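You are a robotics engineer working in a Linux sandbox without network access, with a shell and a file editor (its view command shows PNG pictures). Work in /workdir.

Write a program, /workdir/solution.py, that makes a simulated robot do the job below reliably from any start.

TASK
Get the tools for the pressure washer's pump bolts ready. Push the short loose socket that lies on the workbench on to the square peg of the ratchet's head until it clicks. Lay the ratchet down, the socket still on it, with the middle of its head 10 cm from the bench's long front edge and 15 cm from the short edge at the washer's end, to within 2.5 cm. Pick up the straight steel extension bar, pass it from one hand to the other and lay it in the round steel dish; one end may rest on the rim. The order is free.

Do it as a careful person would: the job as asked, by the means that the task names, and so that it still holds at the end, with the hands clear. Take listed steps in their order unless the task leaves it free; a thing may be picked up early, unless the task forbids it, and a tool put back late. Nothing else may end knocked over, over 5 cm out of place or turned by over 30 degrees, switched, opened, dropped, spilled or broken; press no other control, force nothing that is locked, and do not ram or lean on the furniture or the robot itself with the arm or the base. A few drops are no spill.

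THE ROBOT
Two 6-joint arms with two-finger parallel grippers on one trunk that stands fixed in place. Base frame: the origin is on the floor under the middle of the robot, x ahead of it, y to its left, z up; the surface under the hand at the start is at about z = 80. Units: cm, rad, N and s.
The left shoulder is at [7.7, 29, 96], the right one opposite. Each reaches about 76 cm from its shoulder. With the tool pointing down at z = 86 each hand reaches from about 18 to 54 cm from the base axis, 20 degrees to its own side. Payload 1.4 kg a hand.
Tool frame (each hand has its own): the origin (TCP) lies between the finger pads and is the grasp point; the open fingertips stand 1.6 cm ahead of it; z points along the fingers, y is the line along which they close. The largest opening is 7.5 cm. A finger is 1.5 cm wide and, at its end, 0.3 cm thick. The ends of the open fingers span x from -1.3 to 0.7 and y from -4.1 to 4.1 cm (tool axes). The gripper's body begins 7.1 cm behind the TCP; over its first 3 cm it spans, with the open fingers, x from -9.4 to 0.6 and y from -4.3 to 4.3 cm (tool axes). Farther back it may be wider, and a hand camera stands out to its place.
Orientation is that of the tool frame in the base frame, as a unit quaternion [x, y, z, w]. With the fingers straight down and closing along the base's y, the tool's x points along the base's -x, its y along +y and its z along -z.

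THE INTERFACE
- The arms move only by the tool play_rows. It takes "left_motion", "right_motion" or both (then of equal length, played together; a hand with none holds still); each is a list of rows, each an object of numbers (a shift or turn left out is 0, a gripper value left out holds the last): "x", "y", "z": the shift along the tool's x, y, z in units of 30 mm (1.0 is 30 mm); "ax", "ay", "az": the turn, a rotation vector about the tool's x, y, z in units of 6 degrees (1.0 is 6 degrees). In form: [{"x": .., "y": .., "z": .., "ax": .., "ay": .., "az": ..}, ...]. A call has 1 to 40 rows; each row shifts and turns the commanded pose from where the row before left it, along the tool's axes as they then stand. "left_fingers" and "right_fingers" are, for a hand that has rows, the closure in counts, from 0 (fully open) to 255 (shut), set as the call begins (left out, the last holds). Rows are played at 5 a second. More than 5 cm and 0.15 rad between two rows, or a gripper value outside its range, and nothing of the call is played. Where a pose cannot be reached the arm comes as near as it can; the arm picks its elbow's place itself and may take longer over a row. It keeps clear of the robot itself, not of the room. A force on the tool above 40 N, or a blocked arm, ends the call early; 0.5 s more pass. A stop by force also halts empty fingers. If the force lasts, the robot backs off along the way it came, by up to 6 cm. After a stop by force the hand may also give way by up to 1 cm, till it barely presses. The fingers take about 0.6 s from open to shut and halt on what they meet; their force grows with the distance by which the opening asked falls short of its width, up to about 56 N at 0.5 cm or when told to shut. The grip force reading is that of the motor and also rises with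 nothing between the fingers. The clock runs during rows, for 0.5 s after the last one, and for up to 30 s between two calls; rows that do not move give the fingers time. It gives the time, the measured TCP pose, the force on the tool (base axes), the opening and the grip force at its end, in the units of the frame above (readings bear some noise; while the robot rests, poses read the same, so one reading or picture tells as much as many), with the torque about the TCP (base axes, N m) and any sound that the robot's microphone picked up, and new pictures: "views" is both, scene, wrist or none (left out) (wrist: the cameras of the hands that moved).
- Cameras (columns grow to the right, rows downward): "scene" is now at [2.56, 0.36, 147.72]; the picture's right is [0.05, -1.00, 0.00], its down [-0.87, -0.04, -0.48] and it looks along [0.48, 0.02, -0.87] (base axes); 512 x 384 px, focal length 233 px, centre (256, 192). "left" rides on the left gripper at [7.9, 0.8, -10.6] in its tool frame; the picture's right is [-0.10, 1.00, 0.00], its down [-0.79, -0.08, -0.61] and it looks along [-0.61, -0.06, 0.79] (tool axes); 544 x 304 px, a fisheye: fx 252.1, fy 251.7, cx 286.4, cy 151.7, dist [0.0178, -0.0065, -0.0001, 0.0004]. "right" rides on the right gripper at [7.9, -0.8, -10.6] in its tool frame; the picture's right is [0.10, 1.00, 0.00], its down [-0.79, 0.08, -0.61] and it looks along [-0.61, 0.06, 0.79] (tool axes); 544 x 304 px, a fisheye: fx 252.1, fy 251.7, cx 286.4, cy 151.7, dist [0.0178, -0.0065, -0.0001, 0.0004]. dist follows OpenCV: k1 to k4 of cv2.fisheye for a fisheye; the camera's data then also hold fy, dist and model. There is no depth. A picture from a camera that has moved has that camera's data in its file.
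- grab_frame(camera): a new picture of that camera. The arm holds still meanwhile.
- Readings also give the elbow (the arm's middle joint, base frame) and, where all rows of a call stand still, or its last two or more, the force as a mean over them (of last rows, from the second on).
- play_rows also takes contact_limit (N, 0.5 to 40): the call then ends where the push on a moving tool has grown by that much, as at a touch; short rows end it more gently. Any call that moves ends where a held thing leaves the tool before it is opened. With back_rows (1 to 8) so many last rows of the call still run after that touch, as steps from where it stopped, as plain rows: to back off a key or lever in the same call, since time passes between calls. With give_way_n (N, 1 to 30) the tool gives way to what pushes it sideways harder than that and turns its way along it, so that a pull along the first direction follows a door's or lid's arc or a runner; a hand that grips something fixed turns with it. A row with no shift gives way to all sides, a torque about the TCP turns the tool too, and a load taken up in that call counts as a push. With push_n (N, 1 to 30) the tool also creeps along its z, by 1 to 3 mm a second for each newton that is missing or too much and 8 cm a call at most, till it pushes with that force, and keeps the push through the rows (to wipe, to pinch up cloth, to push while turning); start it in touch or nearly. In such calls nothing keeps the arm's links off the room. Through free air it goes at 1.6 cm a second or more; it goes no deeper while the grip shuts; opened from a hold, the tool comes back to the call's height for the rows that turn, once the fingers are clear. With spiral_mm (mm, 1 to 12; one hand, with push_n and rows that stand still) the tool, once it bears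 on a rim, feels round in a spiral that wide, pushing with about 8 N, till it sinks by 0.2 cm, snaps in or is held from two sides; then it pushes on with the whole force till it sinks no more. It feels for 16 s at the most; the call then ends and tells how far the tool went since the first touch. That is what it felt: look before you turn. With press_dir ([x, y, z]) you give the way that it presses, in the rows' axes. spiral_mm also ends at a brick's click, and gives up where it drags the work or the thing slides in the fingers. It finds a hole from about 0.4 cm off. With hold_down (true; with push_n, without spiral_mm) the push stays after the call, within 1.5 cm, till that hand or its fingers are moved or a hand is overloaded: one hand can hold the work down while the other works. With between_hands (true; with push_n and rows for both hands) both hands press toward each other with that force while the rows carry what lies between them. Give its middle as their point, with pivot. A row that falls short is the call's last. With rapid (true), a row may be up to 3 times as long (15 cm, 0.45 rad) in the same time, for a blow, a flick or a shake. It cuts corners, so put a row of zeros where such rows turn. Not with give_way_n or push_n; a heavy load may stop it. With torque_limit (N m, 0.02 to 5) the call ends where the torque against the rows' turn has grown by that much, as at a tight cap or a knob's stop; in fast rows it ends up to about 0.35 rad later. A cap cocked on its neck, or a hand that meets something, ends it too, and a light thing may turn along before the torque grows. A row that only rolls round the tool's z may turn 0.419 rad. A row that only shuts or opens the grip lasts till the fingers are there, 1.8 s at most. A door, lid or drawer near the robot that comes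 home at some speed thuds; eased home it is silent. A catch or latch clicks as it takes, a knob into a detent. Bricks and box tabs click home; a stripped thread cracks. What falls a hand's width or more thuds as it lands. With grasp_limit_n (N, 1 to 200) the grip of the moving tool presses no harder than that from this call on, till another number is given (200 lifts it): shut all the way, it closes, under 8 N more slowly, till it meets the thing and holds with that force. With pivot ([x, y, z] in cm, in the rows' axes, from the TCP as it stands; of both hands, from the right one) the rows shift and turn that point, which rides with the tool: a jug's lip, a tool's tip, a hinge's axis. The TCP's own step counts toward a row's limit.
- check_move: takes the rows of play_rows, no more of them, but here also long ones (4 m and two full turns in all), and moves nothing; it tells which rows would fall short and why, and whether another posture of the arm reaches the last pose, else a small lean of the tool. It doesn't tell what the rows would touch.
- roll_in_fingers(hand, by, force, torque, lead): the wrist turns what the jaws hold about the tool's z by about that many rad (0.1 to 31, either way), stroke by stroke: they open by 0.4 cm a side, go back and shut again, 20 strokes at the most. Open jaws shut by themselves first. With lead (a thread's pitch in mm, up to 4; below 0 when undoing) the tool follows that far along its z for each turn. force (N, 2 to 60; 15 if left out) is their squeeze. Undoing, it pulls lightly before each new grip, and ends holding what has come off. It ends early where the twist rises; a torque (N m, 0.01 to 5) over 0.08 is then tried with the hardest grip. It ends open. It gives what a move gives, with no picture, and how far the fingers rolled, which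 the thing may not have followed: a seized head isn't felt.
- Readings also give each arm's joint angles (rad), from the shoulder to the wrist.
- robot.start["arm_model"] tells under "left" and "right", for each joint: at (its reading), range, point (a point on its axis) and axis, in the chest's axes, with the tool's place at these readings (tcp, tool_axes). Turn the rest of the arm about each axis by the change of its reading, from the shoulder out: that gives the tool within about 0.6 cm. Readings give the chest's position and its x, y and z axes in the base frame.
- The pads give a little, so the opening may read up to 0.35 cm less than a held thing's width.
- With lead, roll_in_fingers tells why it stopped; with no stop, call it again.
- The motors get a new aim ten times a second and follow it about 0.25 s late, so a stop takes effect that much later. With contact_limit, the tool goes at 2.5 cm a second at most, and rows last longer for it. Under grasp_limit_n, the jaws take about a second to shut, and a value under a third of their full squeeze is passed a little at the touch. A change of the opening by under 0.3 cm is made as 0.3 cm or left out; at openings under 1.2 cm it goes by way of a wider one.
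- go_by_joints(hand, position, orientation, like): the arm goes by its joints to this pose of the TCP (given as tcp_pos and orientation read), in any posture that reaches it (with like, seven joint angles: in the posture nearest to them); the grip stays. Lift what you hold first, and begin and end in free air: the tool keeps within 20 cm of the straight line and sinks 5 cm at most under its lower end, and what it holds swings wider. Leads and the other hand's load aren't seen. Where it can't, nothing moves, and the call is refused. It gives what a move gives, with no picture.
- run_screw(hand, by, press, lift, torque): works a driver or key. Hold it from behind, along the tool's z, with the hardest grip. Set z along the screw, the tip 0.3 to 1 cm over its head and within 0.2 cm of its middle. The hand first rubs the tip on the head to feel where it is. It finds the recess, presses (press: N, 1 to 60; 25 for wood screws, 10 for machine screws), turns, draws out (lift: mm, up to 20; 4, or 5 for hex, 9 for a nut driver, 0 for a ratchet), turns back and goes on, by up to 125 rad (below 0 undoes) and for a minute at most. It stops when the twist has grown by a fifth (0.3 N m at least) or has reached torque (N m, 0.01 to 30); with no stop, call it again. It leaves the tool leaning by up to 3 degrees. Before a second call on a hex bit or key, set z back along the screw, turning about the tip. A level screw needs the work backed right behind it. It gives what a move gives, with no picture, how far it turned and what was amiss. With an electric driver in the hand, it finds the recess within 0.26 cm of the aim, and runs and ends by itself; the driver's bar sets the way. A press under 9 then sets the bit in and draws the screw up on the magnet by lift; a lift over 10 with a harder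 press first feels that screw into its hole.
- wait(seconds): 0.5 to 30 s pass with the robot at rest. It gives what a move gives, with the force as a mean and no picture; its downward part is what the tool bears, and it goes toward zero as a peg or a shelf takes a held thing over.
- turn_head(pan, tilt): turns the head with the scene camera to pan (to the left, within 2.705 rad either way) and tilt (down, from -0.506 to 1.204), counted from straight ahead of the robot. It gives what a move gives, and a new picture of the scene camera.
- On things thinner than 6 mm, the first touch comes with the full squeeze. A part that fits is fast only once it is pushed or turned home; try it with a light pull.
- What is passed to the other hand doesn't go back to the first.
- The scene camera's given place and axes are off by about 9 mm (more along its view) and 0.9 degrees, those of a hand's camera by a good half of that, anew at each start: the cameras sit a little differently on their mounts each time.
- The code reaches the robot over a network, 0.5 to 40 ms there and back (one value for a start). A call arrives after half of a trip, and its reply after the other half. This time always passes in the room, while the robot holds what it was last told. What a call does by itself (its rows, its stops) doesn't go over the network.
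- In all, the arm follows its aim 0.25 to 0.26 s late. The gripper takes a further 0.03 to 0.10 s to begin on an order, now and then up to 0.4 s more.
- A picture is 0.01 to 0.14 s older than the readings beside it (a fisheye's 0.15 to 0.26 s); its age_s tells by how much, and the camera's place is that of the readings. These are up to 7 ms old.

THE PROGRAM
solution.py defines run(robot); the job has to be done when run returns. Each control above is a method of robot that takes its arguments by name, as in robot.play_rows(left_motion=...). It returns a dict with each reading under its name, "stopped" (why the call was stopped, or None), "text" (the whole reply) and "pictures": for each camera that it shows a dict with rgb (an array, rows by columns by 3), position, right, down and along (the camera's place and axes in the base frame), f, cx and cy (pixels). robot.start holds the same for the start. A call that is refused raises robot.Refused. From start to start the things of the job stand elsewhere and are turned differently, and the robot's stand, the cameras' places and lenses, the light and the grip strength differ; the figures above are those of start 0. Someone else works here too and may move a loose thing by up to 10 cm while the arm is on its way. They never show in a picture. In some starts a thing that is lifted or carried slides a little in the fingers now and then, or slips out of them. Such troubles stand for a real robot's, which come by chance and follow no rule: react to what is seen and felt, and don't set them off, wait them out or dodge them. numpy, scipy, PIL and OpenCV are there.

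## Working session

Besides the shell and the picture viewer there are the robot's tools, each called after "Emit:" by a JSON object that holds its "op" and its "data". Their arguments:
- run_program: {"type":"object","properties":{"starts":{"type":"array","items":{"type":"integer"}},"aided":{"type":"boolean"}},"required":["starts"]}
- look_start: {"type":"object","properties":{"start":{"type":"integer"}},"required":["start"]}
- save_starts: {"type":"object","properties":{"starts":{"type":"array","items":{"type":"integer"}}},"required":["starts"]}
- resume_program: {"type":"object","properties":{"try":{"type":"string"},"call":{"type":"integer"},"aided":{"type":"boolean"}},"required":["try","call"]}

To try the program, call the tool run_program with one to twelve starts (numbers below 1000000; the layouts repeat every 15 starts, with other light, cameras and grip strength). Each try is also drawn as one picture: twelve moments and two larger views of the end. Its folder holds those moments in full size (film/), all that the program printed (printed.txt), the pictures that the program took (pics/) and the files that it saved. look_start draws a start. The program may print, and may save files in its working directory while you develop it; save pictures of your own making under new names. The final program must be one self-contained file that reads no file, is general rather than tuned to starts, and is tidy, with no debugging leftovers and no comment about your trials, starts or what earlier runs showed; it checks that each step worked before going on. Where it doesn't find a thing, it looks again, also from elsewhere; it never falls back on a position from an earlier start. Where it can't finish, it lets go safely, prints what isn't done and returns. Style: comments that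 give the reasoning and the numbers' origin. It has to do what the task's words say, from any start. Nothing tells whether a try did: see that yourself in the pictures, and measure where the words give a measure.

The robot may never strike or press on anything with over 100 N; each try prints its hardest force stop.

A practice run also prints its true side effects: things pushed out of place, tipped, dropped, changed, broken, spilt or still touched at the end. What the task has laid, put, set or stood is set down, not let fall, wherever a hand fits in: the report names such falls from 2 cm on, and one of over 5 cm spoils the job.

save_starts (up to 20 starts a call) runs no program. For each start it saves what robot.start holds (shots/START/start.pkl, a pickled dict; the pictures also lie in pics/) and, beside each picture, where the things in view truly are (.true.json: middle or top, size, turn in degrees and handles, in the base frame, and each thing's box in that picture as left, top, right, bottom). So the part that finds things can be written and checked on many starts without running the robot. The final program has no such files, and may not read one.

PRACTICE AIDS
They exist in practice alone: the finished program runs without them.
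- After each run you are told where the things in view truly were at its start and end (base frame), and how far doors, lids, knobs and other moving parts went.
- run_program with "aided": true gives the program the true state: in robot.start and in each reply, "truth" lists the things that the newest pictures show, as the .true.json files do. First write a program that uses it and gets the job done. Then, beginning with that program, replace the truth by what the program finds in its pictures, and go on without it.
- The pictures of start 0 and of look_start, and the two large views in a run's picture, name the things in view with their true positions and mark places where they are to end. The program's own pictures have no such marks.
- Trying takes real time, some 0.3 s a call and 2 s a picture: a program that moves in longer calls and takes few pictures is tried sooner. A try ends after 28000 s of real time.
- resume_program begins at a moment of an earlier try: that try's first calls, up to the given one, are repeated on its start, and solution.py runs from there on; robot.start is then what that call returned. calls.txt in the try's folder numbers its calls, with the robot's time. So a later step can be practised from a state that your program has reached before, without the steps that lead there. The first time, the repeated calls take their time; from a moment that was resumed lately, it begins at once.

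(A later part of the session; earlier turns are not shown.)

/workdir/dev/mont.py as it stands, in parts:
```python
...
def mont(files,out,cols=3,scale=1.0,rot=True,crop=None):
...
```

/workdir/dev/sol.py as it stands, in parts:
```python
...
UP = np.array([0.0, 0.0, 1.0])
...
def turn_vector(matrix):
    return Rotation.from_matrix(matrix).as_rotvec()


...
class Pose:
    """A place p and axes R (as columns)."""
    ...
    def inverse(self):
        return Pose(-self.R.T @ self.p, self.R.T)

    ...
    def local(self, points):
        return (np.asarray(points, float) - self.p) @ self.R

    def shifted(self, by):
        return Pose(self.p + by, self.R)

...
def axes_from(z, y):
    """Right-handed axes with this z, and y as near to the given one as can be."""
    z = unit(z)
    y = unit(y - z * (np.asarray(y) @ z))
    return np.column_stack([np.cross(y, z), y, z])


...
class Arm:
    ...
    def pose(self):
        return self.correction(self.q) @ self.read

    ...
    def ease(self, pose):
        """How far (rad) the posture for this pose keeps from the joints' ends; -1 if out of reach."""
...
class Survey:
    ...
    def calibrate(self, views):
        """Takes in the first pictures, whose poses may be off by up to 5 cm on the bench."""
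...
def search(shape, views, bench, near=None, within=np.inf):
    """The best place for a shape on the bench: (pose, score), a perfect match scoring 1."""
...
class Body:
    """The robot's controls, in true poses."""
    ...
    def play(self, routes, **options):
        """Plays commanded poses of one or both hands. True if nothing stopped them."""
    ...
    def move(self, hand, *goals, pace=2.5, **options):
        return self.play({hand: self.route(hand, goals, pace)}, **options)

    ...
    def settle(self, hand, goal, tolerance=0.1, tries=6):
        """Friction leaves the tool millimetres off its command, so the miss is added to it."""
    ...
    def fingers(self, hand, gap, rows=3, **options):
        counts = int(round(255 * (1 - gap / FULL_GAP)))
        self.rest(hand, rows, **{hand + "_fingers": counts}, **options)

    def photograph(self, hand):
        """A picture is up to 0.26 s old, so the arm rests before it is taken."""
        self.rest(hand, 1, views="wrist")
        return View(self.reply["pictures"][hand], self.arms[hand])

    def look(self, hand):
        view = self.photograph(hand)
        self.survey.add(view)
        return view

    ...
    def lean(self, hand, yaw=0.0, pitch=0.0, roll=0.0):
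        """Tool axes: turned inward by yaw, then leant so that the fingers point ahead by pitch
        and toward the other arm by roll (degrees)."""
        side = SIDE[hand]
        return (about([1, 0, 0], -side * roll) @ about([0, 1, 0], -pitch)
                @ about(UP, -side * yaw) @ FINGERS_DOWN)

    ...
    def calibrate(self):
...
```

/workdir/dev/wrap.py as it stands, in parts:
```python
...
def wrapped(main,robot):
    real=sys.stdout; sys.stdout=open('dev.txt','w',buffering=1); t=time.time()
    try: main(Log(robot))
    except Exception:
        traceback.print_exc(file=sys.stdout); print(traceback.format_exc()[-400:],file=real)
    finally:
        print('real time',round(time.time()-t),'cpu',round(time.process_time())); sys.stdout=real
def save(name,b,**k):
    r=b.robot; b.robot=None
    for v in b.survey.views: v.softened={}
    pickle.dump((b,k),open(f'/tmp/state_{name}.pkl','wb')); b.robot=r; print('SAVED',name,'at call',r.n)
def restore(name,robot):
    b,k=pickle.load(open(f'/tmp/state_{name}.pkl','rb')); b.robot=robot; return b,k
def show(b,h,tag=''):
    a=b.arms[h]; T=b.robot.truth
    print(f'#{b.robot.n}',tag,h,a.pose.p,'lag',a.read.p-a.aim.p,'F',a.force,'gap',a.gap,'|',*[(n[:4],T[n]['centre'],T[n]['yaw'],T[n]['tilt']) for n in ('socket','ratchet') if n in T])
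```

```bash
cd /workdir; cat src/c_things.py src/d_motion.py; cat dev/wrap.py dev/off.py dev/mont.py dev/build.sh
```

```text
# ---------------------------------------------------------------- finding things

class Shape:
    """A thing's outline from above: half widths along its x axis (cm), seen at `height`."""

    def __init__(self, name, profile, height, turns=True):
        self.name, self.height, self.turns = name, height, turns
        along, half = np.array(profile, float).T
        outline = np.r_[np.c_[along, half], np.c_[along, -half][::-1]].astype(np.float32)
        self.radius = np.linalg.norm(outline, axis=1).max() + 0.8
        step = 0.05 if self.radius < 3 else 0.1
        spots = np.stack(np.meshgrid(*[np.arange(-self.radius, self.radius, step)] * 2), -1)
        spots = spots.reshape(-1, 2)
        spots = spots[np.abs(spots[:, 1]) < half.max() + 0.7]
        depth = np.array([cv2.pointPolygonTest(outline, tuple(s), True) for s in spots])
        # Steel is expected in a band inside the outline, and wood in a band outside it.
        inner, outer = (depth > 0) & (depth < 0.9), (depth < 0) & (depth > -0.6)
        self.spots = np.c_[spots, np.zeros(len(spots))][inner | outer]
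        self.weights = (inner / inner.sum() - outer / outer.sum())[inner | outer]

    def kernel(self, yaw, cell):
        middle = int(self.radius / cell) + 1
        cells = np.round(self.spots @ about(UP, yaw).T / cell).astype(int) + middle
        kernel = np.zeros((2 * middle + 1, 2 * middle + 1), np.float32)
        np.add.at(kernel, (cells[:, 0], cells[:, 1]), self.weights)
        return kernel


def disc(radius):
    return [(-radius * np.cos(a), radius * np.sin(a)) for a in np.linspace(0, np.pi, 25)]


# Sizes are those of 3/8 inch drive tools, as measured in calibrated pictures. The ratchet's x
# runs from the middle of its neck, which is about its balance point, toward the head; the bar's
# from its middle toward the thick end.
SOCKET_LENGTH = 2.7
NECK_TO_PEG = 7.08
DISH_RADIUS, DISH_HEIGHT = 7.35, 4.2
SOCKET = Shape("socket", disc(0.88), SOCKET_LENGTH, turns=False)
DISH = Shape("dish", disc(DISH_RADIUS), DISH_HEIGHT, turns=False)
RATCHET = Shape("ratchet", [(-10.9, 0.55), (-8, 0.8), (-3.3, 0.8), (-2.2, 0.5), (3.7, 0.5),
                            (5.2, 1.5), (7.9, 1.5), (8.7, 0.9)], 1.45)
BAR = Shape("extension bar", [(-7.5, 0.5), (4, 0.5), (5.2, 0.7), (7.5, 0.7)], 0.95)


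def steel_at(points, views, bench):
    """From +0.5 where the views show steel at these points to -0.5 for wood; 0 where nothing
    is known. Near views count for more."""
    total = weight = seen = 0.0
    for view in views:
        pixels = view.project(points)
        clear = sample(view.clear, pixels)
        share = clear / (((points - view.pose.p) ** 2).sum(-1) / 400) ** 2
        total = total + share * (sample(view.steel, pixels) - 0.5)
        weight, seen = weight + share, np.maximum(seen, clear)
    return (total / (weight + 1e-9) * seen * bench.covers(points, 0.3)).astype(np.float32)


def search(shape, views, bench, near=None, within=np.inf):
    """The best place for a shape on the bench: (pose, score), a perfect match scoring 1."""
    steel = steel_at(COARSE.points + shape.height * UP, views, bench)
    allowed = bench.covers(COARSE.points, 0.0)
    if near is not None:
        allowed &= np.linalg.norm((COARSE.points - near)[..., :2], axis=-1) < within
    best, pose = -np.inf, None
    for yaw in range(0, 360, 3) if shape.turns else [0]:
        score = cv2.filter2D(steel, -1, shape.kernel(yaw, COARSE.cell), borderType=cv2.BORDER_CONSTANT)
        score[~allowed] = -1
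        cell = np.unravel_index(score.argmax(), score.shape)
        if score[cell] > best:
            best, pose = score[cell], Pose(COARSE.place(cell), about(UP, yaw))
    return refine(shape, views, bench, pose)


def climb(score, steps, rounds):
    """Pattern search from zero for the numbers with the highest score."""
    x, steps = np.zeros(len(steps)), np.array(steps, float)
    best = score(x)
    for _ in range(rounds):
        for _ in range(12):
            before = best
            for move in np.diag(steps)[steps > 0]:
                for trial in (x + move, x - move):
                    value = score(trial)
                    if value > best:
                        x, best = trial, value
                        break
            if best == before:
                break
        steps /= 2
    return x, best


def refine(shape, views, bench, pose):
    reach = shape.radius + 2
    grid = Grid(pose.p[0] - reach, pose.p[0] + reach, pose.p[1] - reach, pose.p[1] + reach, 0.07)
    steel = blur(steel_at(grid.points + shape.height * UP, views, bench), 1.0)

    def moved(x):
        return pose @ Pose([x[0], x[1], 0], about(UP, x[2]))

    x, score = climb(lambda x: sample(steel, grid.pixels(moved(x).at(shape.spots))) @ shape.weights,
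                     [0.3, 0.3, 2.0 * shape.turns], 5)
    return moved(x), score


class Head:
    """The ratchet's head in its own axes: from the peg's foot, x away from the handle and z up
    the peg. Its chrome shows any shade, but the two screws are always dark and its edges stay."""

    PEG_HALF, PEG_TOP = 0.46, 1.22
    RING = 0.87
    SCREWS = np.array([[-1.88, 0.61, 0], [-1.88, -0.61, 0]])
    OUTLINE = [(-3.0, 0.6), (-1.8, 1.45), (0.8, 1.45), (1.6, 0.8)]
    OUTLINE_Z = -0.15
    HEIGHT = 2.0            # of the peg's foot above the bench
    ROLL = 23.0             # it rests on its reversing lever and one edge of its back

    def __init__(self):
        half, top = self.PEG_HALF, self.PEG_TOP
        corners = [(half, half), (-half, half), (-half, -half), (half, -half)]
        lines = [((*a, top), (*b, top), 8) for a, b in zip(corners, corners[1:] + corners[:1])]
        lines += [((*a, 0.25), (*a, top), 6) for a in corners]
        ring = [(*(self.RING * level(a))[:2], 0) for a in range(0, 361, 15)]
        lines += [(a, b, 1) for a, b in zip(ring, ring[1:])]
        rim = [(x, y, self.OUTLINE_Z) for x, y in self.OUTLINE]
        rim += [(x, -y, z) for x, y, z in rim[::-1]]
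        lines += [(a, b, 4) for a, b in zip(rim, rim[1:])]
        self.edges = np.concatenate([np.linspace(a, b, 2 * n + 1)[1::2] for a, b, n in lines])
        self.ways = np.concatenate([np.tile(unit(np.subtract(b, a)), (n, 1)) for a, b, n in lines])
        circle = np.array([level(a) for a in range(0, 360, 45)])
        self.dots = self.SCREWS[:, None] + 0.07 * circle
        self.halos = self.SCREWS[:, None] + 0.33 * circle

    def resting(self, ratchet, roll):
        """Where the head is if the ratchet lies on the bench at this pose."""
        return ratchet @ Pose([NECK_TO_PEG, -0.5 * np.sin(np.radians(roll)), self.HEIGHT],
                              about([1, 0, 0], roll))

    def score(self, pose, views, sigma):
        total = 0.0
        for view in views:
            grey = view.soft(sigma)
            pixels = view.project(pose.at(np.r_[self.edges, self.edges + 0.1 * self.ways]))
            here, way = pixels[:len(self.edges)], unit(pixels[len(self.edges):] - pixels[:len(self.edges)])
            across = (0.7 + 0.5 * sigma) * way[:, ::-1] * [1, -1]
            sides = sample(grey, np.array([here + across, here - across]))
            edges = np.tanh(np.abs(sides[0] - sides[1]) / 0.35) * sample(view.clear, here)
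            pixels = view.project(pose.at(np.array([self.halos, self.dots])))
            halos, dots = sample(grey, pixels)
            darkness = np.sort(halos, 1)[:, :5].mean(1) - dots.mean(1)
            screws = np.tanh(darkness / 0.6) * sample(view.clear, pixels[1, :, 0])
            total += edges.mean() + screws.mean()
        return total / len(views)

    def fit(self, pose, views, free):
        """The pose near this one that suits the views; `free` are first steps for shifts along
        the ratchet's x, level y and the vertical (cm) and for roll and yaw (degrees)."""
        along = pose.R[:, 0]
        across = unit(np.cross(UP, along))

        def moved(x):
            return Pose(pose.p + x[0] * along + x[1] * across + x[2] * UP,
                        about(UP, x[4]) @ about(along, x[3]) @ pose.R)

        offsets = np.arange(-0.6, 0.61, 0.1)
        start = max((np.array([a, b, 0, 0, 0]) for a in offsets for b in offsets),
                    key=lambda x: self.score(moved(x), views, 1.2))
        start += climb(lambda x: self.score(moved(start + x), views, 1.2), free, 2)[0]
        x, score = climb(lambda x: self.score(moved(start + x), views, 0.7), np.array(free) / 2, 4)
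        return moved(start + x), score


HEAD = Head()


# ---------------------------------------------------------------- moving

class Body:
    """The robot's controls, in true poses."""

    def __init__(self, robot):
        self.robot = robot
        self.arms = {hand: Arm(hand, robot.start) for hand in HANDS}
        self.reply = robot.start
        self.survey = None

    def take(self, reply):
        self.reply = reply
        for arm in self.arms.values():
            arm.take(reply)
        return reply

    def route(self, hand, goals, pace):
        """Commanded poses along straight lines through the goals, `pace` cm (or a twentieth of
        that in rad) apart, slowing at the end so that the soft arm does not overshoot."""
        arm = self.arms[hand]
        q, poses = arm.q, []
        start = arm.correction(q) @ arm.aim
        for goal in goals:
            step = start.step_to(goal)
            span = max(np.linalg.norm(step[:3]), 20 * np.linalg.norm(step[3:]))
            shares = np.linspace(0, 1, int(span / pace) + 2)[1:]
            if goal is goals[-1] and span > pace / 2:
                shares = np.r_[shares[:-1], 1 - shares[0] * np.array([0.45, 0.12, 0])]
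            for share in shares:
                pose = start.nudged(share * step)
                q = arm.solve(pose, q)
                if q is None:
                    raise Setback(f"the {hand} hand cannot reach {pose.p.round(1)}")
                poses.append(arm.correction(q).inverse() @ pose)
            start = goal
        return poses

    def play(self, routes, **options):
        """Plays commanded poses of one or both hands. True if nothing stopped them."""
        length = max(len(poses) for poses in routes.values())
        for first in range(0, length, 40):
            rows = {}
            for hand, poses in routes.items():
                arm, rows[hand + "_motion"] = self.arms[hand], []
                for k in range(first, min(first + 40, length)):
                    goal = poses[min(k, len(poses) - 1)]
                    step = arm.aim.inverse() @ goal
                    numbers = np.r_[step.p / 3, np.degrees(turn_vector(step.R)) / 6]
                    rows[hand + "_motion"].append(
                        dict(zip(("x", "y", "z", "ax", "ay", "az"), numbers.tolist())))
                    arm.aim = goal
            stopped = self.take(self.robot.play_rows(**rows, **options))["stopped"]
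            for hand in routes:
                # After a stop, or a pose out of reach, the rows count from where the tool is.
                arm = self.arms[hand]
                if stopped or np.linalg.norm(arm.aim.p - arm.read.p) > 1.5:
                    arm.aim = arm.read
            if stopped:
                return False
        return True

    def move(self, hand, *goals, pace=2.5, **options):
        return self.play({hand: self.route(hand, goals, pace)}, **options)

    def rest(self, hand, rows=2, **options):
        return self.play({hand: [self.arms[hand].aim] * rows}, **options)

    def settle(self, hand, goal, tolerance=0.1, tries=6):
        """Friction leaves the tool millimetres off its command, so the miss is added to it."""
        arm = self.arms[hand]
        for _ in range(tries):
            miss = arm.pose.step_to(goal)
            if np.linalg.norm(miss[:3]) < tolerance and np.linalg.norm(miss[3:]) < 0.015:
                break
            self.play({hand: [arm.aim.nudged(0.8 * miss)]})
        return np.linalg.norm(arm.pose.p - goal.p)

    def fingers(self, hand, gap, rows=3, **options):
        counts = int(round(255 * (1 - gap / FULL_GAP)))
        self.rest(hand, rows, **{hand + "_fingers": counts}, **options)

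    def photograph(self, hand):
        """A picture is up to 0.26 s old, so the arm rests before it is taken."""
        self.rest(hand, 1, views="wrist")
        return View(self.reply["pictures"][hand], self.arms[hand])

    def look(self, hand):
        view = self.photograph(hand)
        self.survey.add(view)
        return view

    def parking(self, hand):
        """Out to the side, where the arm hides nothing from the head's camera."""
        return Pose([24, 40 * SIDE[hand], 100], FINGERS_DOWN)

    def lean(self, hand, yaw=0.0, pitch=0.0, roll=0.0):
        """Tool axes: turned inward by yaw, then leant so that the fingers point ahead by pitch
        and toward the other arm by roll (degrees)."""
        side = SIDE[hand]
        return (about([1, 0, 0], -side * roll) @ about([0, 1, 0], -pitch)
                @ about(UP, -side * yaw) @ FINGERS_DOWN)

    # TCP behind the bench's front edge, to the arm's own side, above the bench; yaw, pitch, roll.
    # They vary every joint, look at the bench's near half and keep 15 cm short of the washer.
    CALIBRATION = [(2, 14, 17, 0, -8, 0), (8, 6, 12, -25, 12, 15), (6, 0, 18, 30, 10, 20),
                   (10, 8, 11, 85, 25, 0), (2, -6, 12, 60, -5, 25), (0, 18, 10, 70, 0, -8)]

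    def calibrate(self):
        self.play({hand: self.route(hand, [self.parking(hand)], 3.0) for hand in HANDS})
        scene = View(self.take(self.robot.turn_head(pan=0.0, tilt=1.0))["pictures"]["scene"])
        self.survey = Survey(self.arms, scene)
        front = self.survey.bench.place(0, 27)[0]
        views = []
        for hand in HANDS:
            for depth, out, height, *lean in self.CALIBRATION:
                pose = Pose([front + depth, SIDE[hand] * out, BENCH_Z + height], self.lean(hand, *lean))
                for _ in range(12):     # draw it toward the shoulder till it is within easy reach
                    if self.arms[hand].ease(pose) > 0.15:
                        self.move(hand, pose, pace=3.0)
                        views.append(self.photograph(hand))
                        break
                    pose = pose.shifted(1.5 * unit((self.arms[hand].points[0] - pose.p) * [1, 1, 0]))
            self.move(hand, self.parking(hand), pace=3.0)
        self.survey.calibrate(views)
import sys, os, pickle, time, traceback, numpy as np
np.set_printoptions(precision=2,suppress=True,linewidth=200)
class Log:
    def __init__(s,robot,hide=False):
        s.r=robot; s.start=robot.start; s.Refused=robot.Refused; s.n=0; s.truth={}; s.hide=hide
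        s.f=open('log.pkl','wb'); pickle.dump(('start',{},robot.start),s.f); s.f.flush(); s.up(robot.start)
    def up(s,r):
        for t in r.get('truth',[]): s.truth[t['name']]=t
    def __getattr__(s,name):
        def call(**k):
            out=getattr(s.r,name)(**k)
            if name not in('check_move',): s.n+=1
            pickle.dump((name,k,out),s.f); s.f.flush(); s.up(out)
            ex=' | '.join(l for l in out.get('text','').split('\n') if l and not l.startswith(('left_','right_','clock','chest','head pan','left joints','right joints')))
            if ex: print(f'   [#{s.n} {name}] {ex}')
            return out
        return call
def wrapped(main,robot):
    real=sys.stdout; sys.stdout=open('dev.txt','w',buffering=1); t=time.time()
    try: main(Log(robot))
    except Exception:
        traceback.print_exc(file=sys.stdout); print(traceback.format_exc()[-400:],file=real)
    finally:
        print('real time',round(time.time()-t),'cpu',round(time.process_time())); sys.stdout=real
def save(name,b,**k):
    r=b.robot; b.robot=None
    for v in b.survey.views: v.softened={}
    pickle.dump((b,k),open(f'/tmp/state_{name}.pkl','wb')); b.robot=r; print('SAVED',name,'at call',r.n)
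def restore(name,robot):
    b,k=pickle.load(open(f'/tmp/state_{name}.pkl','rb')); b.robot=robot; return b,k
def show(b,h,tag=''):
    a=b.arms[h]; T=b.robot.truth
    print(f'#{b.robot.n}',tag,h,a.pose.p,'lag',a.read.p-a.aim.p,'F',a.force,'gap',a.gap,'|',*[(n[:4],T[n]['centre'],T[n]['yaw'],T[n]['tilt']) for n in ('socket','ratchet') if n in T])
import sys; sys.path.insert(0,'/workdir/dev')
import pickle, json, numpy as np
from PIL import Image
import sol
from sol import *
np.set_printoptions(precision=2,suppress=True,linewidth=200)
def load(d):
    out=[]
    with open('/workdir/runs/'+d+'/log.pkl','rb') as f:
        while True:
            try: out.append(pickle.load(f))
            except EOFError: return out
def resurvey(d,ncal=12,upto=10**6):
    """rebuilds the survey from a log"""
    L=load(d); arms={h:Arm(h,L[0][2]) for h in HANDS}; s=None; views=[]; T={}
    for t in L[0][2].get('truth',[]): T[t['name']]=t
    for n,k,r in L[1:upto]:
        if 'left_tcp_pos' in r:
            for a in arms.values(): a.take(r)
        for c,p in r.get('pictures',{}).items():
            if c=='scene':
                if s is None:
                    s=Survey(arms,View(p))
                    for t in r.get('truth',[]): T[t['name']]=t
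            elif len(views)<ncal:
                views.append(View(p,arms[c]))
                if len(views)==ncal: s.calibrate(views)
            else: s.add(View(p,arms[c]))
    return s,T
def tile(ims,n,out='/tmp/m0.png'):
    ims=[np.dstack([i]*3) if i.ndim==2 else i for i in ims]
    h=max(i.shape[0] for i in ims);w=max(i.shape[1] for i in ims)
    W=np.zeros((h*(-(-len(ims)//n)),w*n,3),np.uint8)
    for k,i in enumerate(ims): W[h*(k//n):h*(k//n)+i.shape[0],w*(k%n):w*(k%n)+i.shape[1]]=i
    Image.fromarray(W).save(out)
def u8(a): return np.clip(a*255,0,255).astype(np.uint8)
import sys
from PIL import Image, ImageDraw
def mont(files,out,cols=3,scale=1.0,rot=True,crop=None):
    ims=[]
    for f in files:
        im=Image.open(f).convert('RGB')
        if rot and 'scene' not in f and ('left' in f or 'right' in f): im=im.rotate(180)
        if crop: im=im.crop(crop)
        im=im.resize((int(im.width*scale),int(im.height*scale)),Image.LANCZOS)
        ImageDraw.Draw(im).text((3,3),f.split('/')[-1],fill=(255,255,0))
        ims.append(im)
    w=max(i.width for i in ims);h=max(i.height for i in ims)
    W=Image.new('RGB',(w*cols,h*((len(ims)+cols-1)//cols)))
    for i,im in enumerate(ims): W.paste(im,(w*(i%cols),h*(i//cols)))
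    W.save(out)
if __name__=='__main__':
    mont(sys.argv[4:],sys.argv[1],int(sys.argv[2]),float(sys.argv[3]))
#!/bin/bash
cat /workdir/src/[a-z]_*.py > /workdir/dev/sol.py
```

```bash
cd /workdir; cat runs/007_start8/dev.txt | cut -c1-400; ls runs/007_start8 runs/007_start8/pics; cat runs/007_start8/printed.txt | tail -30; cat runs/007_start8/calls.txt | tail -25 | cut -c1-200
```

```text
[46.38  2.78 80.  ] [41.16 -0.22 80.  ]
head [46.07 -4.28 81.99] 1.3586755
[41.12 -0.27 80.  ] 0.7834629300870785
0.10908862424595986
#42  right [41.22 -0.23 82.48] lag [-0.09 -0.01 -0.33] F [-4.2 -3.4 -1.2] gap 4.0 | ('sock', [40.0, 0.0, 81.3], -90.0, 0) ('ratc', [45.1, 4.1, 81.6], -90.0, 23)
#43  right [41.21 -0.2  82.5 ] lag [-0.1   0.02 -0.31] F [-0.8 -1.2 -0.2] gap 1.86 | ('sock', [40.0, 0.1, 81.4], -90.0, 1) ('ratc', [45.1, 4.1, 81.6], -90.0, 23)
inhand [ 0.08 -0.08  2.5 ]
#45  right [40.91 -0.43 86.5 ] lag [-0.22 -0.14 -0.9 ] F [ 0.1 -1.1 -2.4] gap 1.86 | ('sock', [39.7, -0.1, 85.3], -90.0, 1) ('ratc', [45.1, 4.1, 81.6], -90.0, 23)
0.06601858234894319
#49  right [44.53 -4.17 85.87] lag [-0.03  0.11  0.47] F [-1.   0.3  1. ] gap 1.86 | ('sock', [43.6, -3.7, 84.9], -91.0, 23) ('ratc', [45.1, 4.1, 81.6], -90.0, 23)
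socket in head [0.   0.02 1.67] by view [-0.1  -0.05  1.72]
SAVED a at call 49
   [#50 play_rows] the right tool went since the first touch: [3.74, 1.13, -0.25] | stopped in row 5 (right hand): it sank and bears again, or is held from two sides; the commanded pose is now the measured one
#50  right [48.71 -3.16 85.07] lag [0. 0. 0.] F [-0.7  0.4  3.6] gap 1.86 | ('sock', [47.9, -2.6, 84.1], -90.0, 29) ('ratc', [43.3, 3.3, 82.0], -46.0, 4)
socket in head [-1.24  3.77 -0.68]
#53  right [43.19 -4.12 88.21] lag [-0.02  0.01 -0.71] F [ 3.   3.5 -0.9] gap 3.96 | ('sock', [39.8, -3.6, 81.3], -119.0, 0) ('ratc', [42.6, 2.7, 81.6], -45.0, 23)
real time 165 cpu 22
runs/007_start8:
calls.txt
dev.txt
film
film.png
log.pkl
pics
printed.txt
solution.py

runs/007_start8/pics:
000_left.json
000_left.png
000_right.json
000_right.png
000_scene.json
000_scene.png
002_scene.json
002_scene.png
004_left.json
004_left.png
007_left.json
007_left.png
009_left.json
009_left.png
012_left.json
012_left.png
014_left.json
014_left.png
017_left.json
017_left.png
021_right.json
021_right.png
023_right.json
023_right.png
026_right.json
026_right.png
028_right.json
028_right.png
031_right.json
031_right.png
033_right.json
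033_right.png
038_right.json
038_right.png
040_right.json
040_right.png
043_right.json
043_right.png
053_right.json
053_right.png
056_right.json
056_right.png
061_right.json
061_right.png
062_right.json
062_right.png
062_scene.json
062_scene.png
063_right.json
063_right.png
065_right.json
065_right.png
29 66.1 s play_rows
30 66.8 s play_rows
31 69.6 s play_rows
32 70.4 s play_rows
33 73.2 s play_rows
34 74.0 s play_rows
35 76.0 s play_rows
36 77.9 s play_rows
37 78.6 s play_rows
38 79.3 s play_rows
39 80.0 s play_rows
40 80.8 s play_rows
41 81.5 s play_rows
42 82.2 s play_rows
43 84.1 s play_rows
44 86.1 s play_rows
45 86.8 s play_rows
46 89.4 s play_rows
47 91.2 s play_rows
48 91.9 s play_rows
49 92.6 s play_rows
50 99.8 s play_rows
51 101.1 s play_rows
52 103.5 s play_rows
53 104.2 s play_rows
```

View /workdir/start0/pics/000_scene.png

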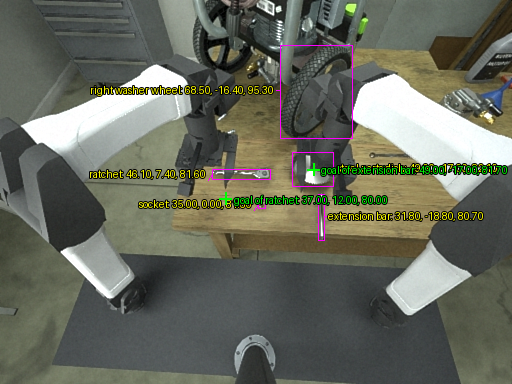

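```bash
cd /workdir; cat > solution.py <<'EOF'
import sys; sys.path.insert(0,'/workdir/dev')
from sol import *
from wrap import *
def main(robot):
    b,k=restore('a',robot); H,inhand=k['H'],k['inhand']; h='right'; arm=b.arms[h]
    print(robot.start['text'])
    Ri=axes_from(-H.R[:,2],-H.R[:,0])
    def at(z): return Pose(H.at([0,0,z]),Ri)@inhand.inverse()
    for z in (1.3,1.0,0.7,0.4):
        b.move(h,at(z),pace=0.15); b.settle(h,at(z),0.08,2); b.photograph(h); show(b,h); print(z,'socket in head',H.local((arm.pose@inhand).p))
    # now straight down
    for i in range(6):
        b.play({h:[arm.aim.shifted(-0.15*UP),arm.aim.shifted(-0.3*UP),arm.aim.shifted(-0.3*UP),arm.aim.shifted(-0.3*UP)]},views='wrist'); show(b,h); print('socket in head',H.local((arm.pose@inhand).p))
    print(b.reply['text']); print(robot.truth['ratchet'],robot.truth['socket'])
    arm.aim=arm.read
    b.fingers(h,4.0,views='wrist'); b.move(h,at(5),pace=1); b.look(h); show(b,h)
def run(robot): wrapped(main,robot)
EOF
```

```text
(no output)
```

Emit:
{"op": "resume_program", "data": {"try": "007_start8", "call": 49, "aided": true}}

```text
start 8: the program ran to its end; ended at 119 s after 25 calls; force stops 0; side effects: none; picture: runs/008_start8/film.png
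truly, at the start (base frame, cm): ratchet middle [45.1, 4.1, 81.6], turned -90.0 degrees; workbench top [73.2, -47.4, 80.0], turned -90.0 degrees; extension bar middle [36.8, -18.8, 80.7], turned -91.0 degrees; steel parts dish middle [54.0, -17.0, 82.1], turned -90.0 degrees; socket middle [40.0, 0.0, 81.3], turned -90.0 degrees; pump bolt middle [69.5, 13.8, 80.6], turned -138.0 degrees; right washer wheel middle [73.5, -16.4, 95.3], turned to 0.0 degrees (shut 0.0, open 360.0)
truly, at the end (base frame, cm): ratchet middle [44.2, 4.5, 81.6], turned -75.0 degrees; workbench top [73.2, -47.4, 80.0], turned -90.0 degrees; extension bar middle [36.8, -18.8, 80.7], turned -91.0 degrees; steel parts dish middle [54.0, -17.0, 82.1], turned -90.0 degrees; socket middle [43.7, -3.7, 81.6], turned -74.0 degrees; pump bolt middle [69.5, 13.8, 80.6], turned -138.0 degrees; right washer wheel middle [73.5, -16.4, 95.3], turned to 0.0 degrees (shut 0.0, open 360.0); old pump inlet nut middle [86.6, 0.3, 87.6], turned to -0.0 degrees (shut 0.0, open 360.0)
truly, parts that move: right washer wheel turns from 0 (shut) to 360 (open) degrees: 0 at the start, 0 to 0 on the way, 0 at the end; old pump inlet nut turns from 0 (shut) to 360 (open) degrees: -0 at the start, -0 to -0 on the way, -0 at the end
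```

```bash
cd /workdir; cat runs/008_start8/dev.txt | cut -c1-600; ls runs/008_start8/pics | grep png; python3 dev/mont.py /tmp/m0.png 3 1.0 $(ls runs/008_start8/pics/*right.png | tail -12)
```

```text
clock: 92.6
left_tcp_pos: [23.89, 39.91, 100.05]
left_orientation: [-0.002, 1.0, 0.004, 0.0]
left_contact_force: [-0.4, -0.5, -1.0]
left_mean force: [-1.07, -0.65, -1.08]
left_moment: [0.07, 0.03, 0.02]
left_finger_gap: 7.5
left_grip_force: 0.0
left_joint angles: [-0.415, -0.106, 0.0, 1.845, 1.401, 1.578, -0.412]
left_elbow: [5.3, 29.71, 122.3]
right_tcp_pos: [43.56, -4.13, 85.79]
right_orientation: [0.041, 0.981, -0.006, 0.189]
right_contact_force: [-0.2, 0.5, 0.2]
right_mean force: [0.1, 0.92, 0.9]
right_moment: [-0.01, 0.02, -0.07]
right_finger_gap: 1.86
right_grip_force: 59.5
right_joint angles: [0.632, 0.637, 0.0, 1.466, 0.744, 1.815, 0.681]
right_elbow: [20.3, -19.5, 117.21]
right joints allow a turn about the tool's z of: [1.396, -2.793]
chest position: [-0.01, 0.0, 96.0]
chest axes: [[1.0, 0.0, 0.0], [0.0, 1.0, 0.0], [0.0, 0.0, 1.0]]
head pan, tilt: [0.002, 1.0]
#4  right [44.58 -4.19 85.46] lag [-0.48 -0.01 -0.01] F [-3.3 -2.1  0.6] gap 1.86 | ('sock', [43.6, -3.7, 84.4], -91.0, 23) ('ratc', [45.1, 4.1, 81.6], -90.0, 23)
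1.3 socket in head [ 0.03 -0.1   1.28]
#8  right [44.73 -4.19 85.26] lag [-0.2   0.06  0.36] F [-4.4 -3.1  1. ] gap 1.86 | ('sock', [43.8, -3.7, 84.3], -91.0, 23) ('ratc', [45.1, 4.1, 81.6], -90.0, 23)
1.0 socket in head [ 0.02 -0.04  1.03]
#12  right [44.74 -4.21 85.26] lag [-0.44 -0.01  0.78] F [-0.9 -0.7  4. ] gap 1.86 | ('sock', [43.8, -3.7, 84.3], -91.0, 23) ('ratc', [45.1, 4.1, 81.6], -90.0, 23)
0.7 socket in head [ 0.04 -0.03  1.03]
#16  right [45.13 -4.1  85.22] lag [-0.35  0.12  1.4 ] F [-4.5 -2.6  5.4] gap 1.86 | ('sock', [44.2, -3.6, 84.3], -91.0, 23) ('ratc', [45.1, 4.2, 81.6], -88.0, 23)
0.4 socket in head [-0.09  0.34  0.84]
#17  right [45.14 -4.09 85.21] lag [0. 0. 0.] F [-1.5 -0.6  6.5] gap 1.86 | ('sock', [44.2, -3.6, 84.3], -91.0, 23) ('ratc', [45.1, 4.2, 81.6], -88.0, 23)
socket in head [-0.1   0.34  0.83]
#18  right [45.15 -4.08 85.2 ] lag [0.02 0.01 0.29] F [-1.9 -0.4  8.3] gap 1.86 | ('sock', [44.2, -3.6, 84.3], -91.0, 24) ('ratc', [45.1, 4.2, 81.6], -87.0, 23)
socket in head [-0.11  0.36  0.81]
#19  right [45.32 -4.09 85.18] lag [0.19 0.   0.56] F [-1.6 -0.5  7.8] gap 1.86 | ('sock', [44.4, -3.6, 84.3], -91.0, 24) ('ratc', [44.8, 4.3, 81.6], -85.0, 23)
socket in head [-0.1   0.52  0.72]
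#20  right [45.39 -4.05 85.18] lag [0.26 0.04 0.86] F [-1.4 -0.2 10.3] gap 1.86 | ('sock', [44.5, -3.6, 84.2], -91.0, 24) ('ratc', [44.7, 4.3, 81.6], -83.0, 23)
socket in head [-0.14  0.59  0.7 ]
#21  right [46.03 -3.83 85.13] lag [0.89 0.27 1.09] F [-1.  -0.1  9.3] gap 1.86 | ('sock', [45.2, -3.4, 84.2], -91.0, 26) ('ratc', [44.2, 4.4, 81.7], -75.0, 23)
socket in head [-0.4   1.22  0.41]
#22  right [46.03 -3.84 85.1 ] lag [0. 0. 0.] F [-1.   0.3 12.1] gap 1.86 | ('sock', [45.2, -3.4, 84.2], -91.0, 26) ('ratc', [44.2, 4.4, 81.7], -75.0, 22)
socket in head [-0.39  1.22  0.38]
clock: 115.1
left_tcp_pos: [23.9, 39.92, 100.06]
left_orientation: [-0.002, 1.0, 0.004, 0.0]
left_contact_force: [-1.2, -0.1, -0.6]
left_mean force: [-0.65, -0.36, -0.45]
left_moment: [0.03, -0.02, 0.04]
left_finger_gap: 7.5
left_grip_force: 0.1
left_joint angles: [-0.415, -0.105, 0.0, 1.843, 1.401, 1.576, -0.412]
left_elbow: [5.3, 29.71, 122.3]
right_tcp_pos: [45.09, -3.75, 85.0]
right_orientation: [0.043, 0.976, 0.0, 0.212]
right_contact_force: [-1.0, 0.3, 12.1]
right_mean force: [-1.09, 0.31, 12.46]
right_moment: [-0.11, 0.03, -0.09]
right_finger_gap: 1.86
right_grip_force: 59.9
right_joint angles: [0.627, 0.663, 0.0, 1.466, 0.67, 1.831, 0.668]
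right_elbow: [20.8, -19.29, 116.8]
right joints allow a turn about the tool's z of: [1.396, -2.793]
chest position: [-0.03, 0.0, 96.0]
chest axes: [[1.0, 0.0, 0.0003], [0.0, 1.0, 0.0], [-0.0003, 0.0, 1.0]]
head pan, tilt: [0.002, 1.0]
{'name': 'ratchet', 'centre': [44.2, 4.4, 81.7], 'size': [19.8, 3.3, 2.9], 'yaw': -75.0, 'tilt': 22, 'foot_top_z': [79.7, 83.7]} {'name': 'socket', 'centre': [45.2, -3.4, 84.2], 'size': [2.0, 2.0, 2.7], 'yaw': -91.0, 'tilt': 26, 'foot_top_z': [82.5, 85.9]}
#25  right [43.15 -4.48 86.9 ] lag [0.   0.01 0.  ] F [ 0.1  0.1 -2.1] gap 3.96 | ('sock', [43.7, -3.7, 81.6], -74.0, 131) ('ratc', [44.2, 4.5, 81.6], -75.0, 23)
real time 65 cpu 2
062_right.png
067_right.png
071_right.png
076_right.png
081_right.png
082_right.png
083_right.png
084_right.png
085_right.png
087_right.png
088_right.png
089_right.png
092_right.png
```

View /tmp/m0.png

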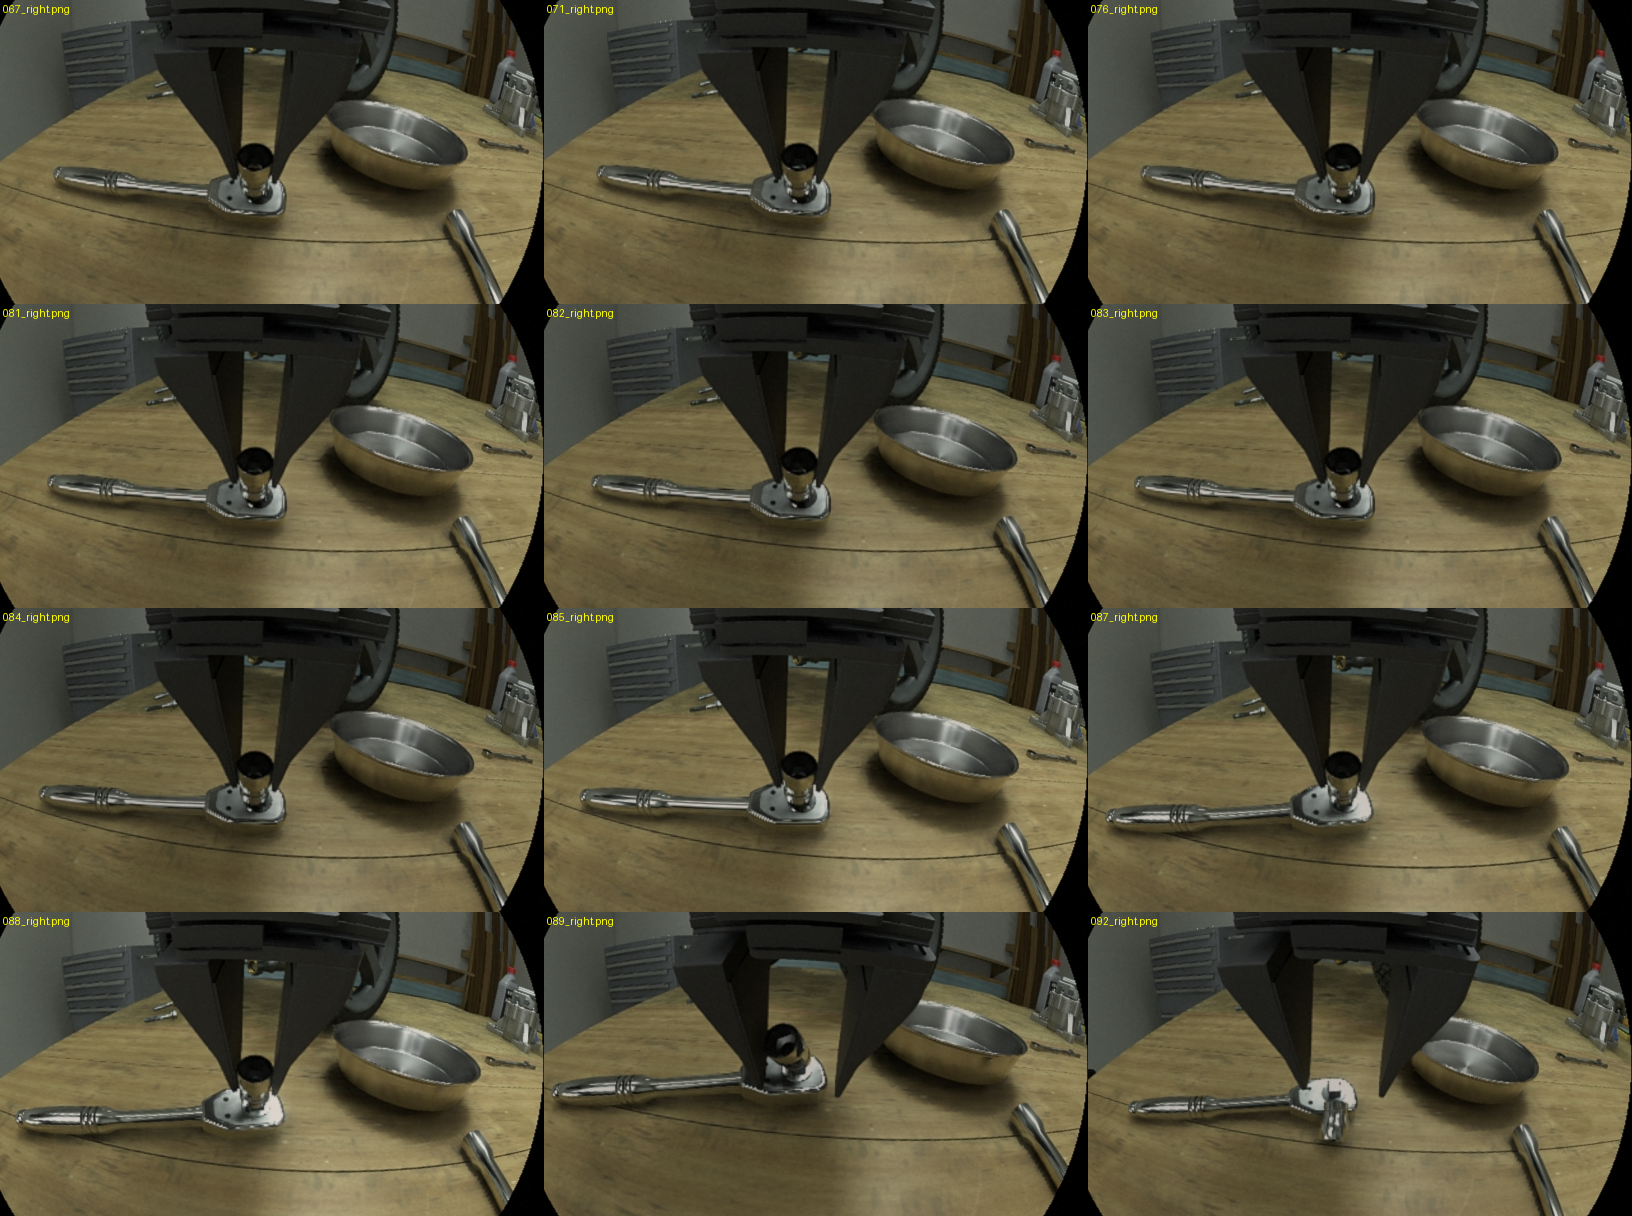

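```bash
cd /workdir; python3 - <<'EOF'
import sys; sys.path.insert(0,'dev')
from mont import mont
fs=['runs/008_start8/pics/%03d_right.png'%i for i in (62,67,71,81,88,89,92)]+['runs/007_start8/pics/%03d_right.png'%i for i in (43,53,56,62,65)]
mont(fs,'/tmp/m0.png',4,3.5,crop=(190,110,310,240))
EOF
```

```text
(no output)
```

View /tmp/m0.png

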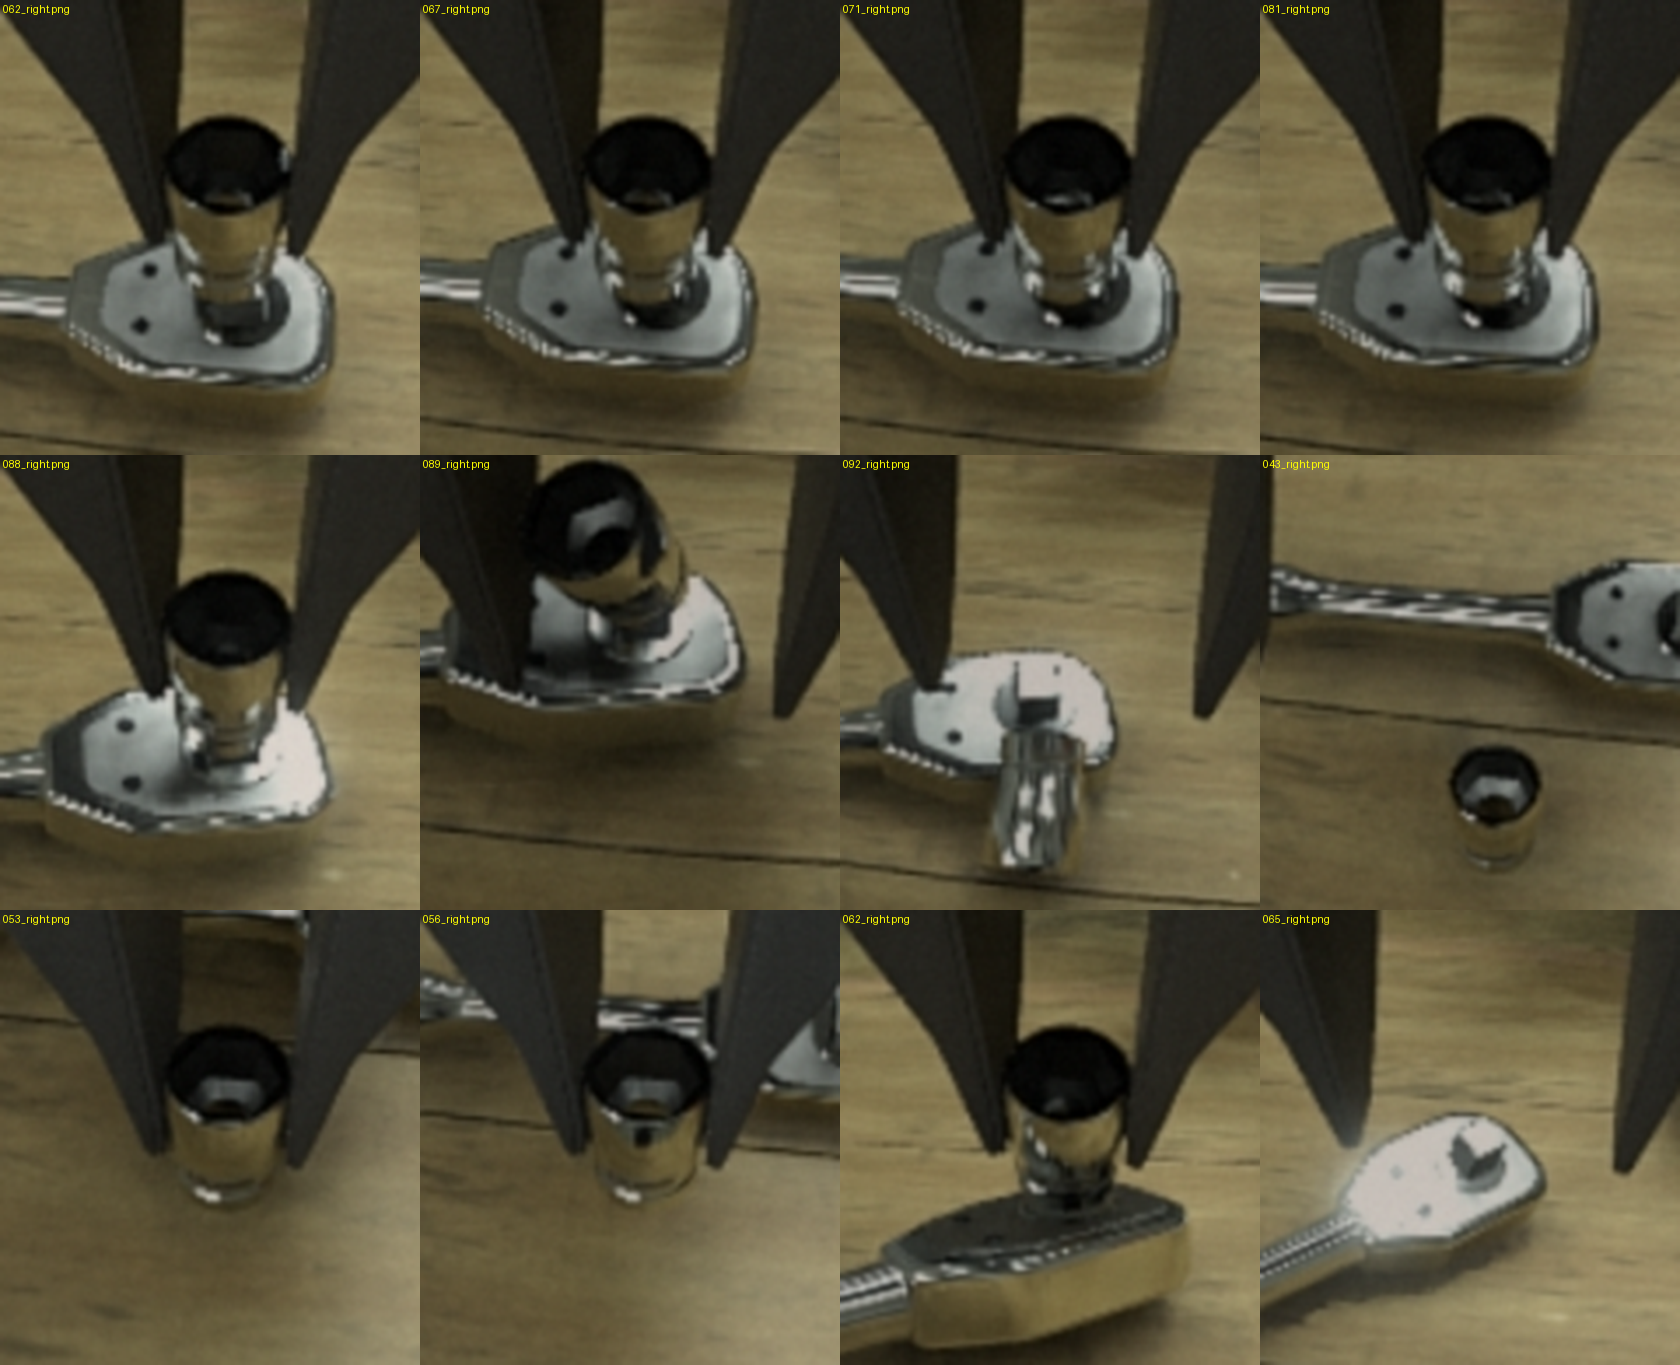

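```bash
cd /workdir; cat >> dev/wrap.py <<'EOF'
def check(b,goals):
    from sol import turn_vector
    rows={}
    for h,gs in goals.items():
        arm=b.arms[h]; aim=arm.aim; rows[h+'_motion']=[]
        for g in gs:
            st=aim.inverse()@g; n=np.r_[st.p/3,np.degrees(turn_vector(st.R))/6]
            rows[h+'_motion'].append(dict(zip(("x","y","z","ax","ay","az"),n.tolist()))); aim=g
    return b.robot.r.check_move(**rows)
def start_id(robot):
    import re
    return int(re.search(r'start(\d+)',os.getcwd()).group(1)) if re.search(r'start(\d+)',os.getcwd()) else None
EOF
cat > solution.py <<'EOF'
import sys; sys.path.insert(0,'/workdir/dev')
from sol import *
from wrap import *
def main(robot):
    print(os.getcwd())
    b=Body(robot); b.calibrate(); s=b.survey
    c=robot.truth['ratchet']['centre']
    save('c_%d_%d'%(round(c[0]*10),round(c[1]*10)),b,T=robot.truth)
    peg=np.array([42,-3,82.0])
    for D in (7,8.5,10,12,14):
        for l in (15,25,35):
            R=Pose(peg+2.45*UP,b.lean('right'))
            L=Pose(peg+[0,D,-0.3],b.lean('left',90,0,l))
            t=time.time()
            r=check(b,{'left':[L.shifted([0,8,8]),L,L],'right':[R.shifted([0,-10,8]),R.shifted([0,-10,8]),R]})
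            print(D,l,round(b.arms['left'].ease(L),2),round(time.time()-t,1),r['text'])
    print(r.keys())
def run(robot): wrapped(main,robot)
EOF
```

```text
(no output)
```

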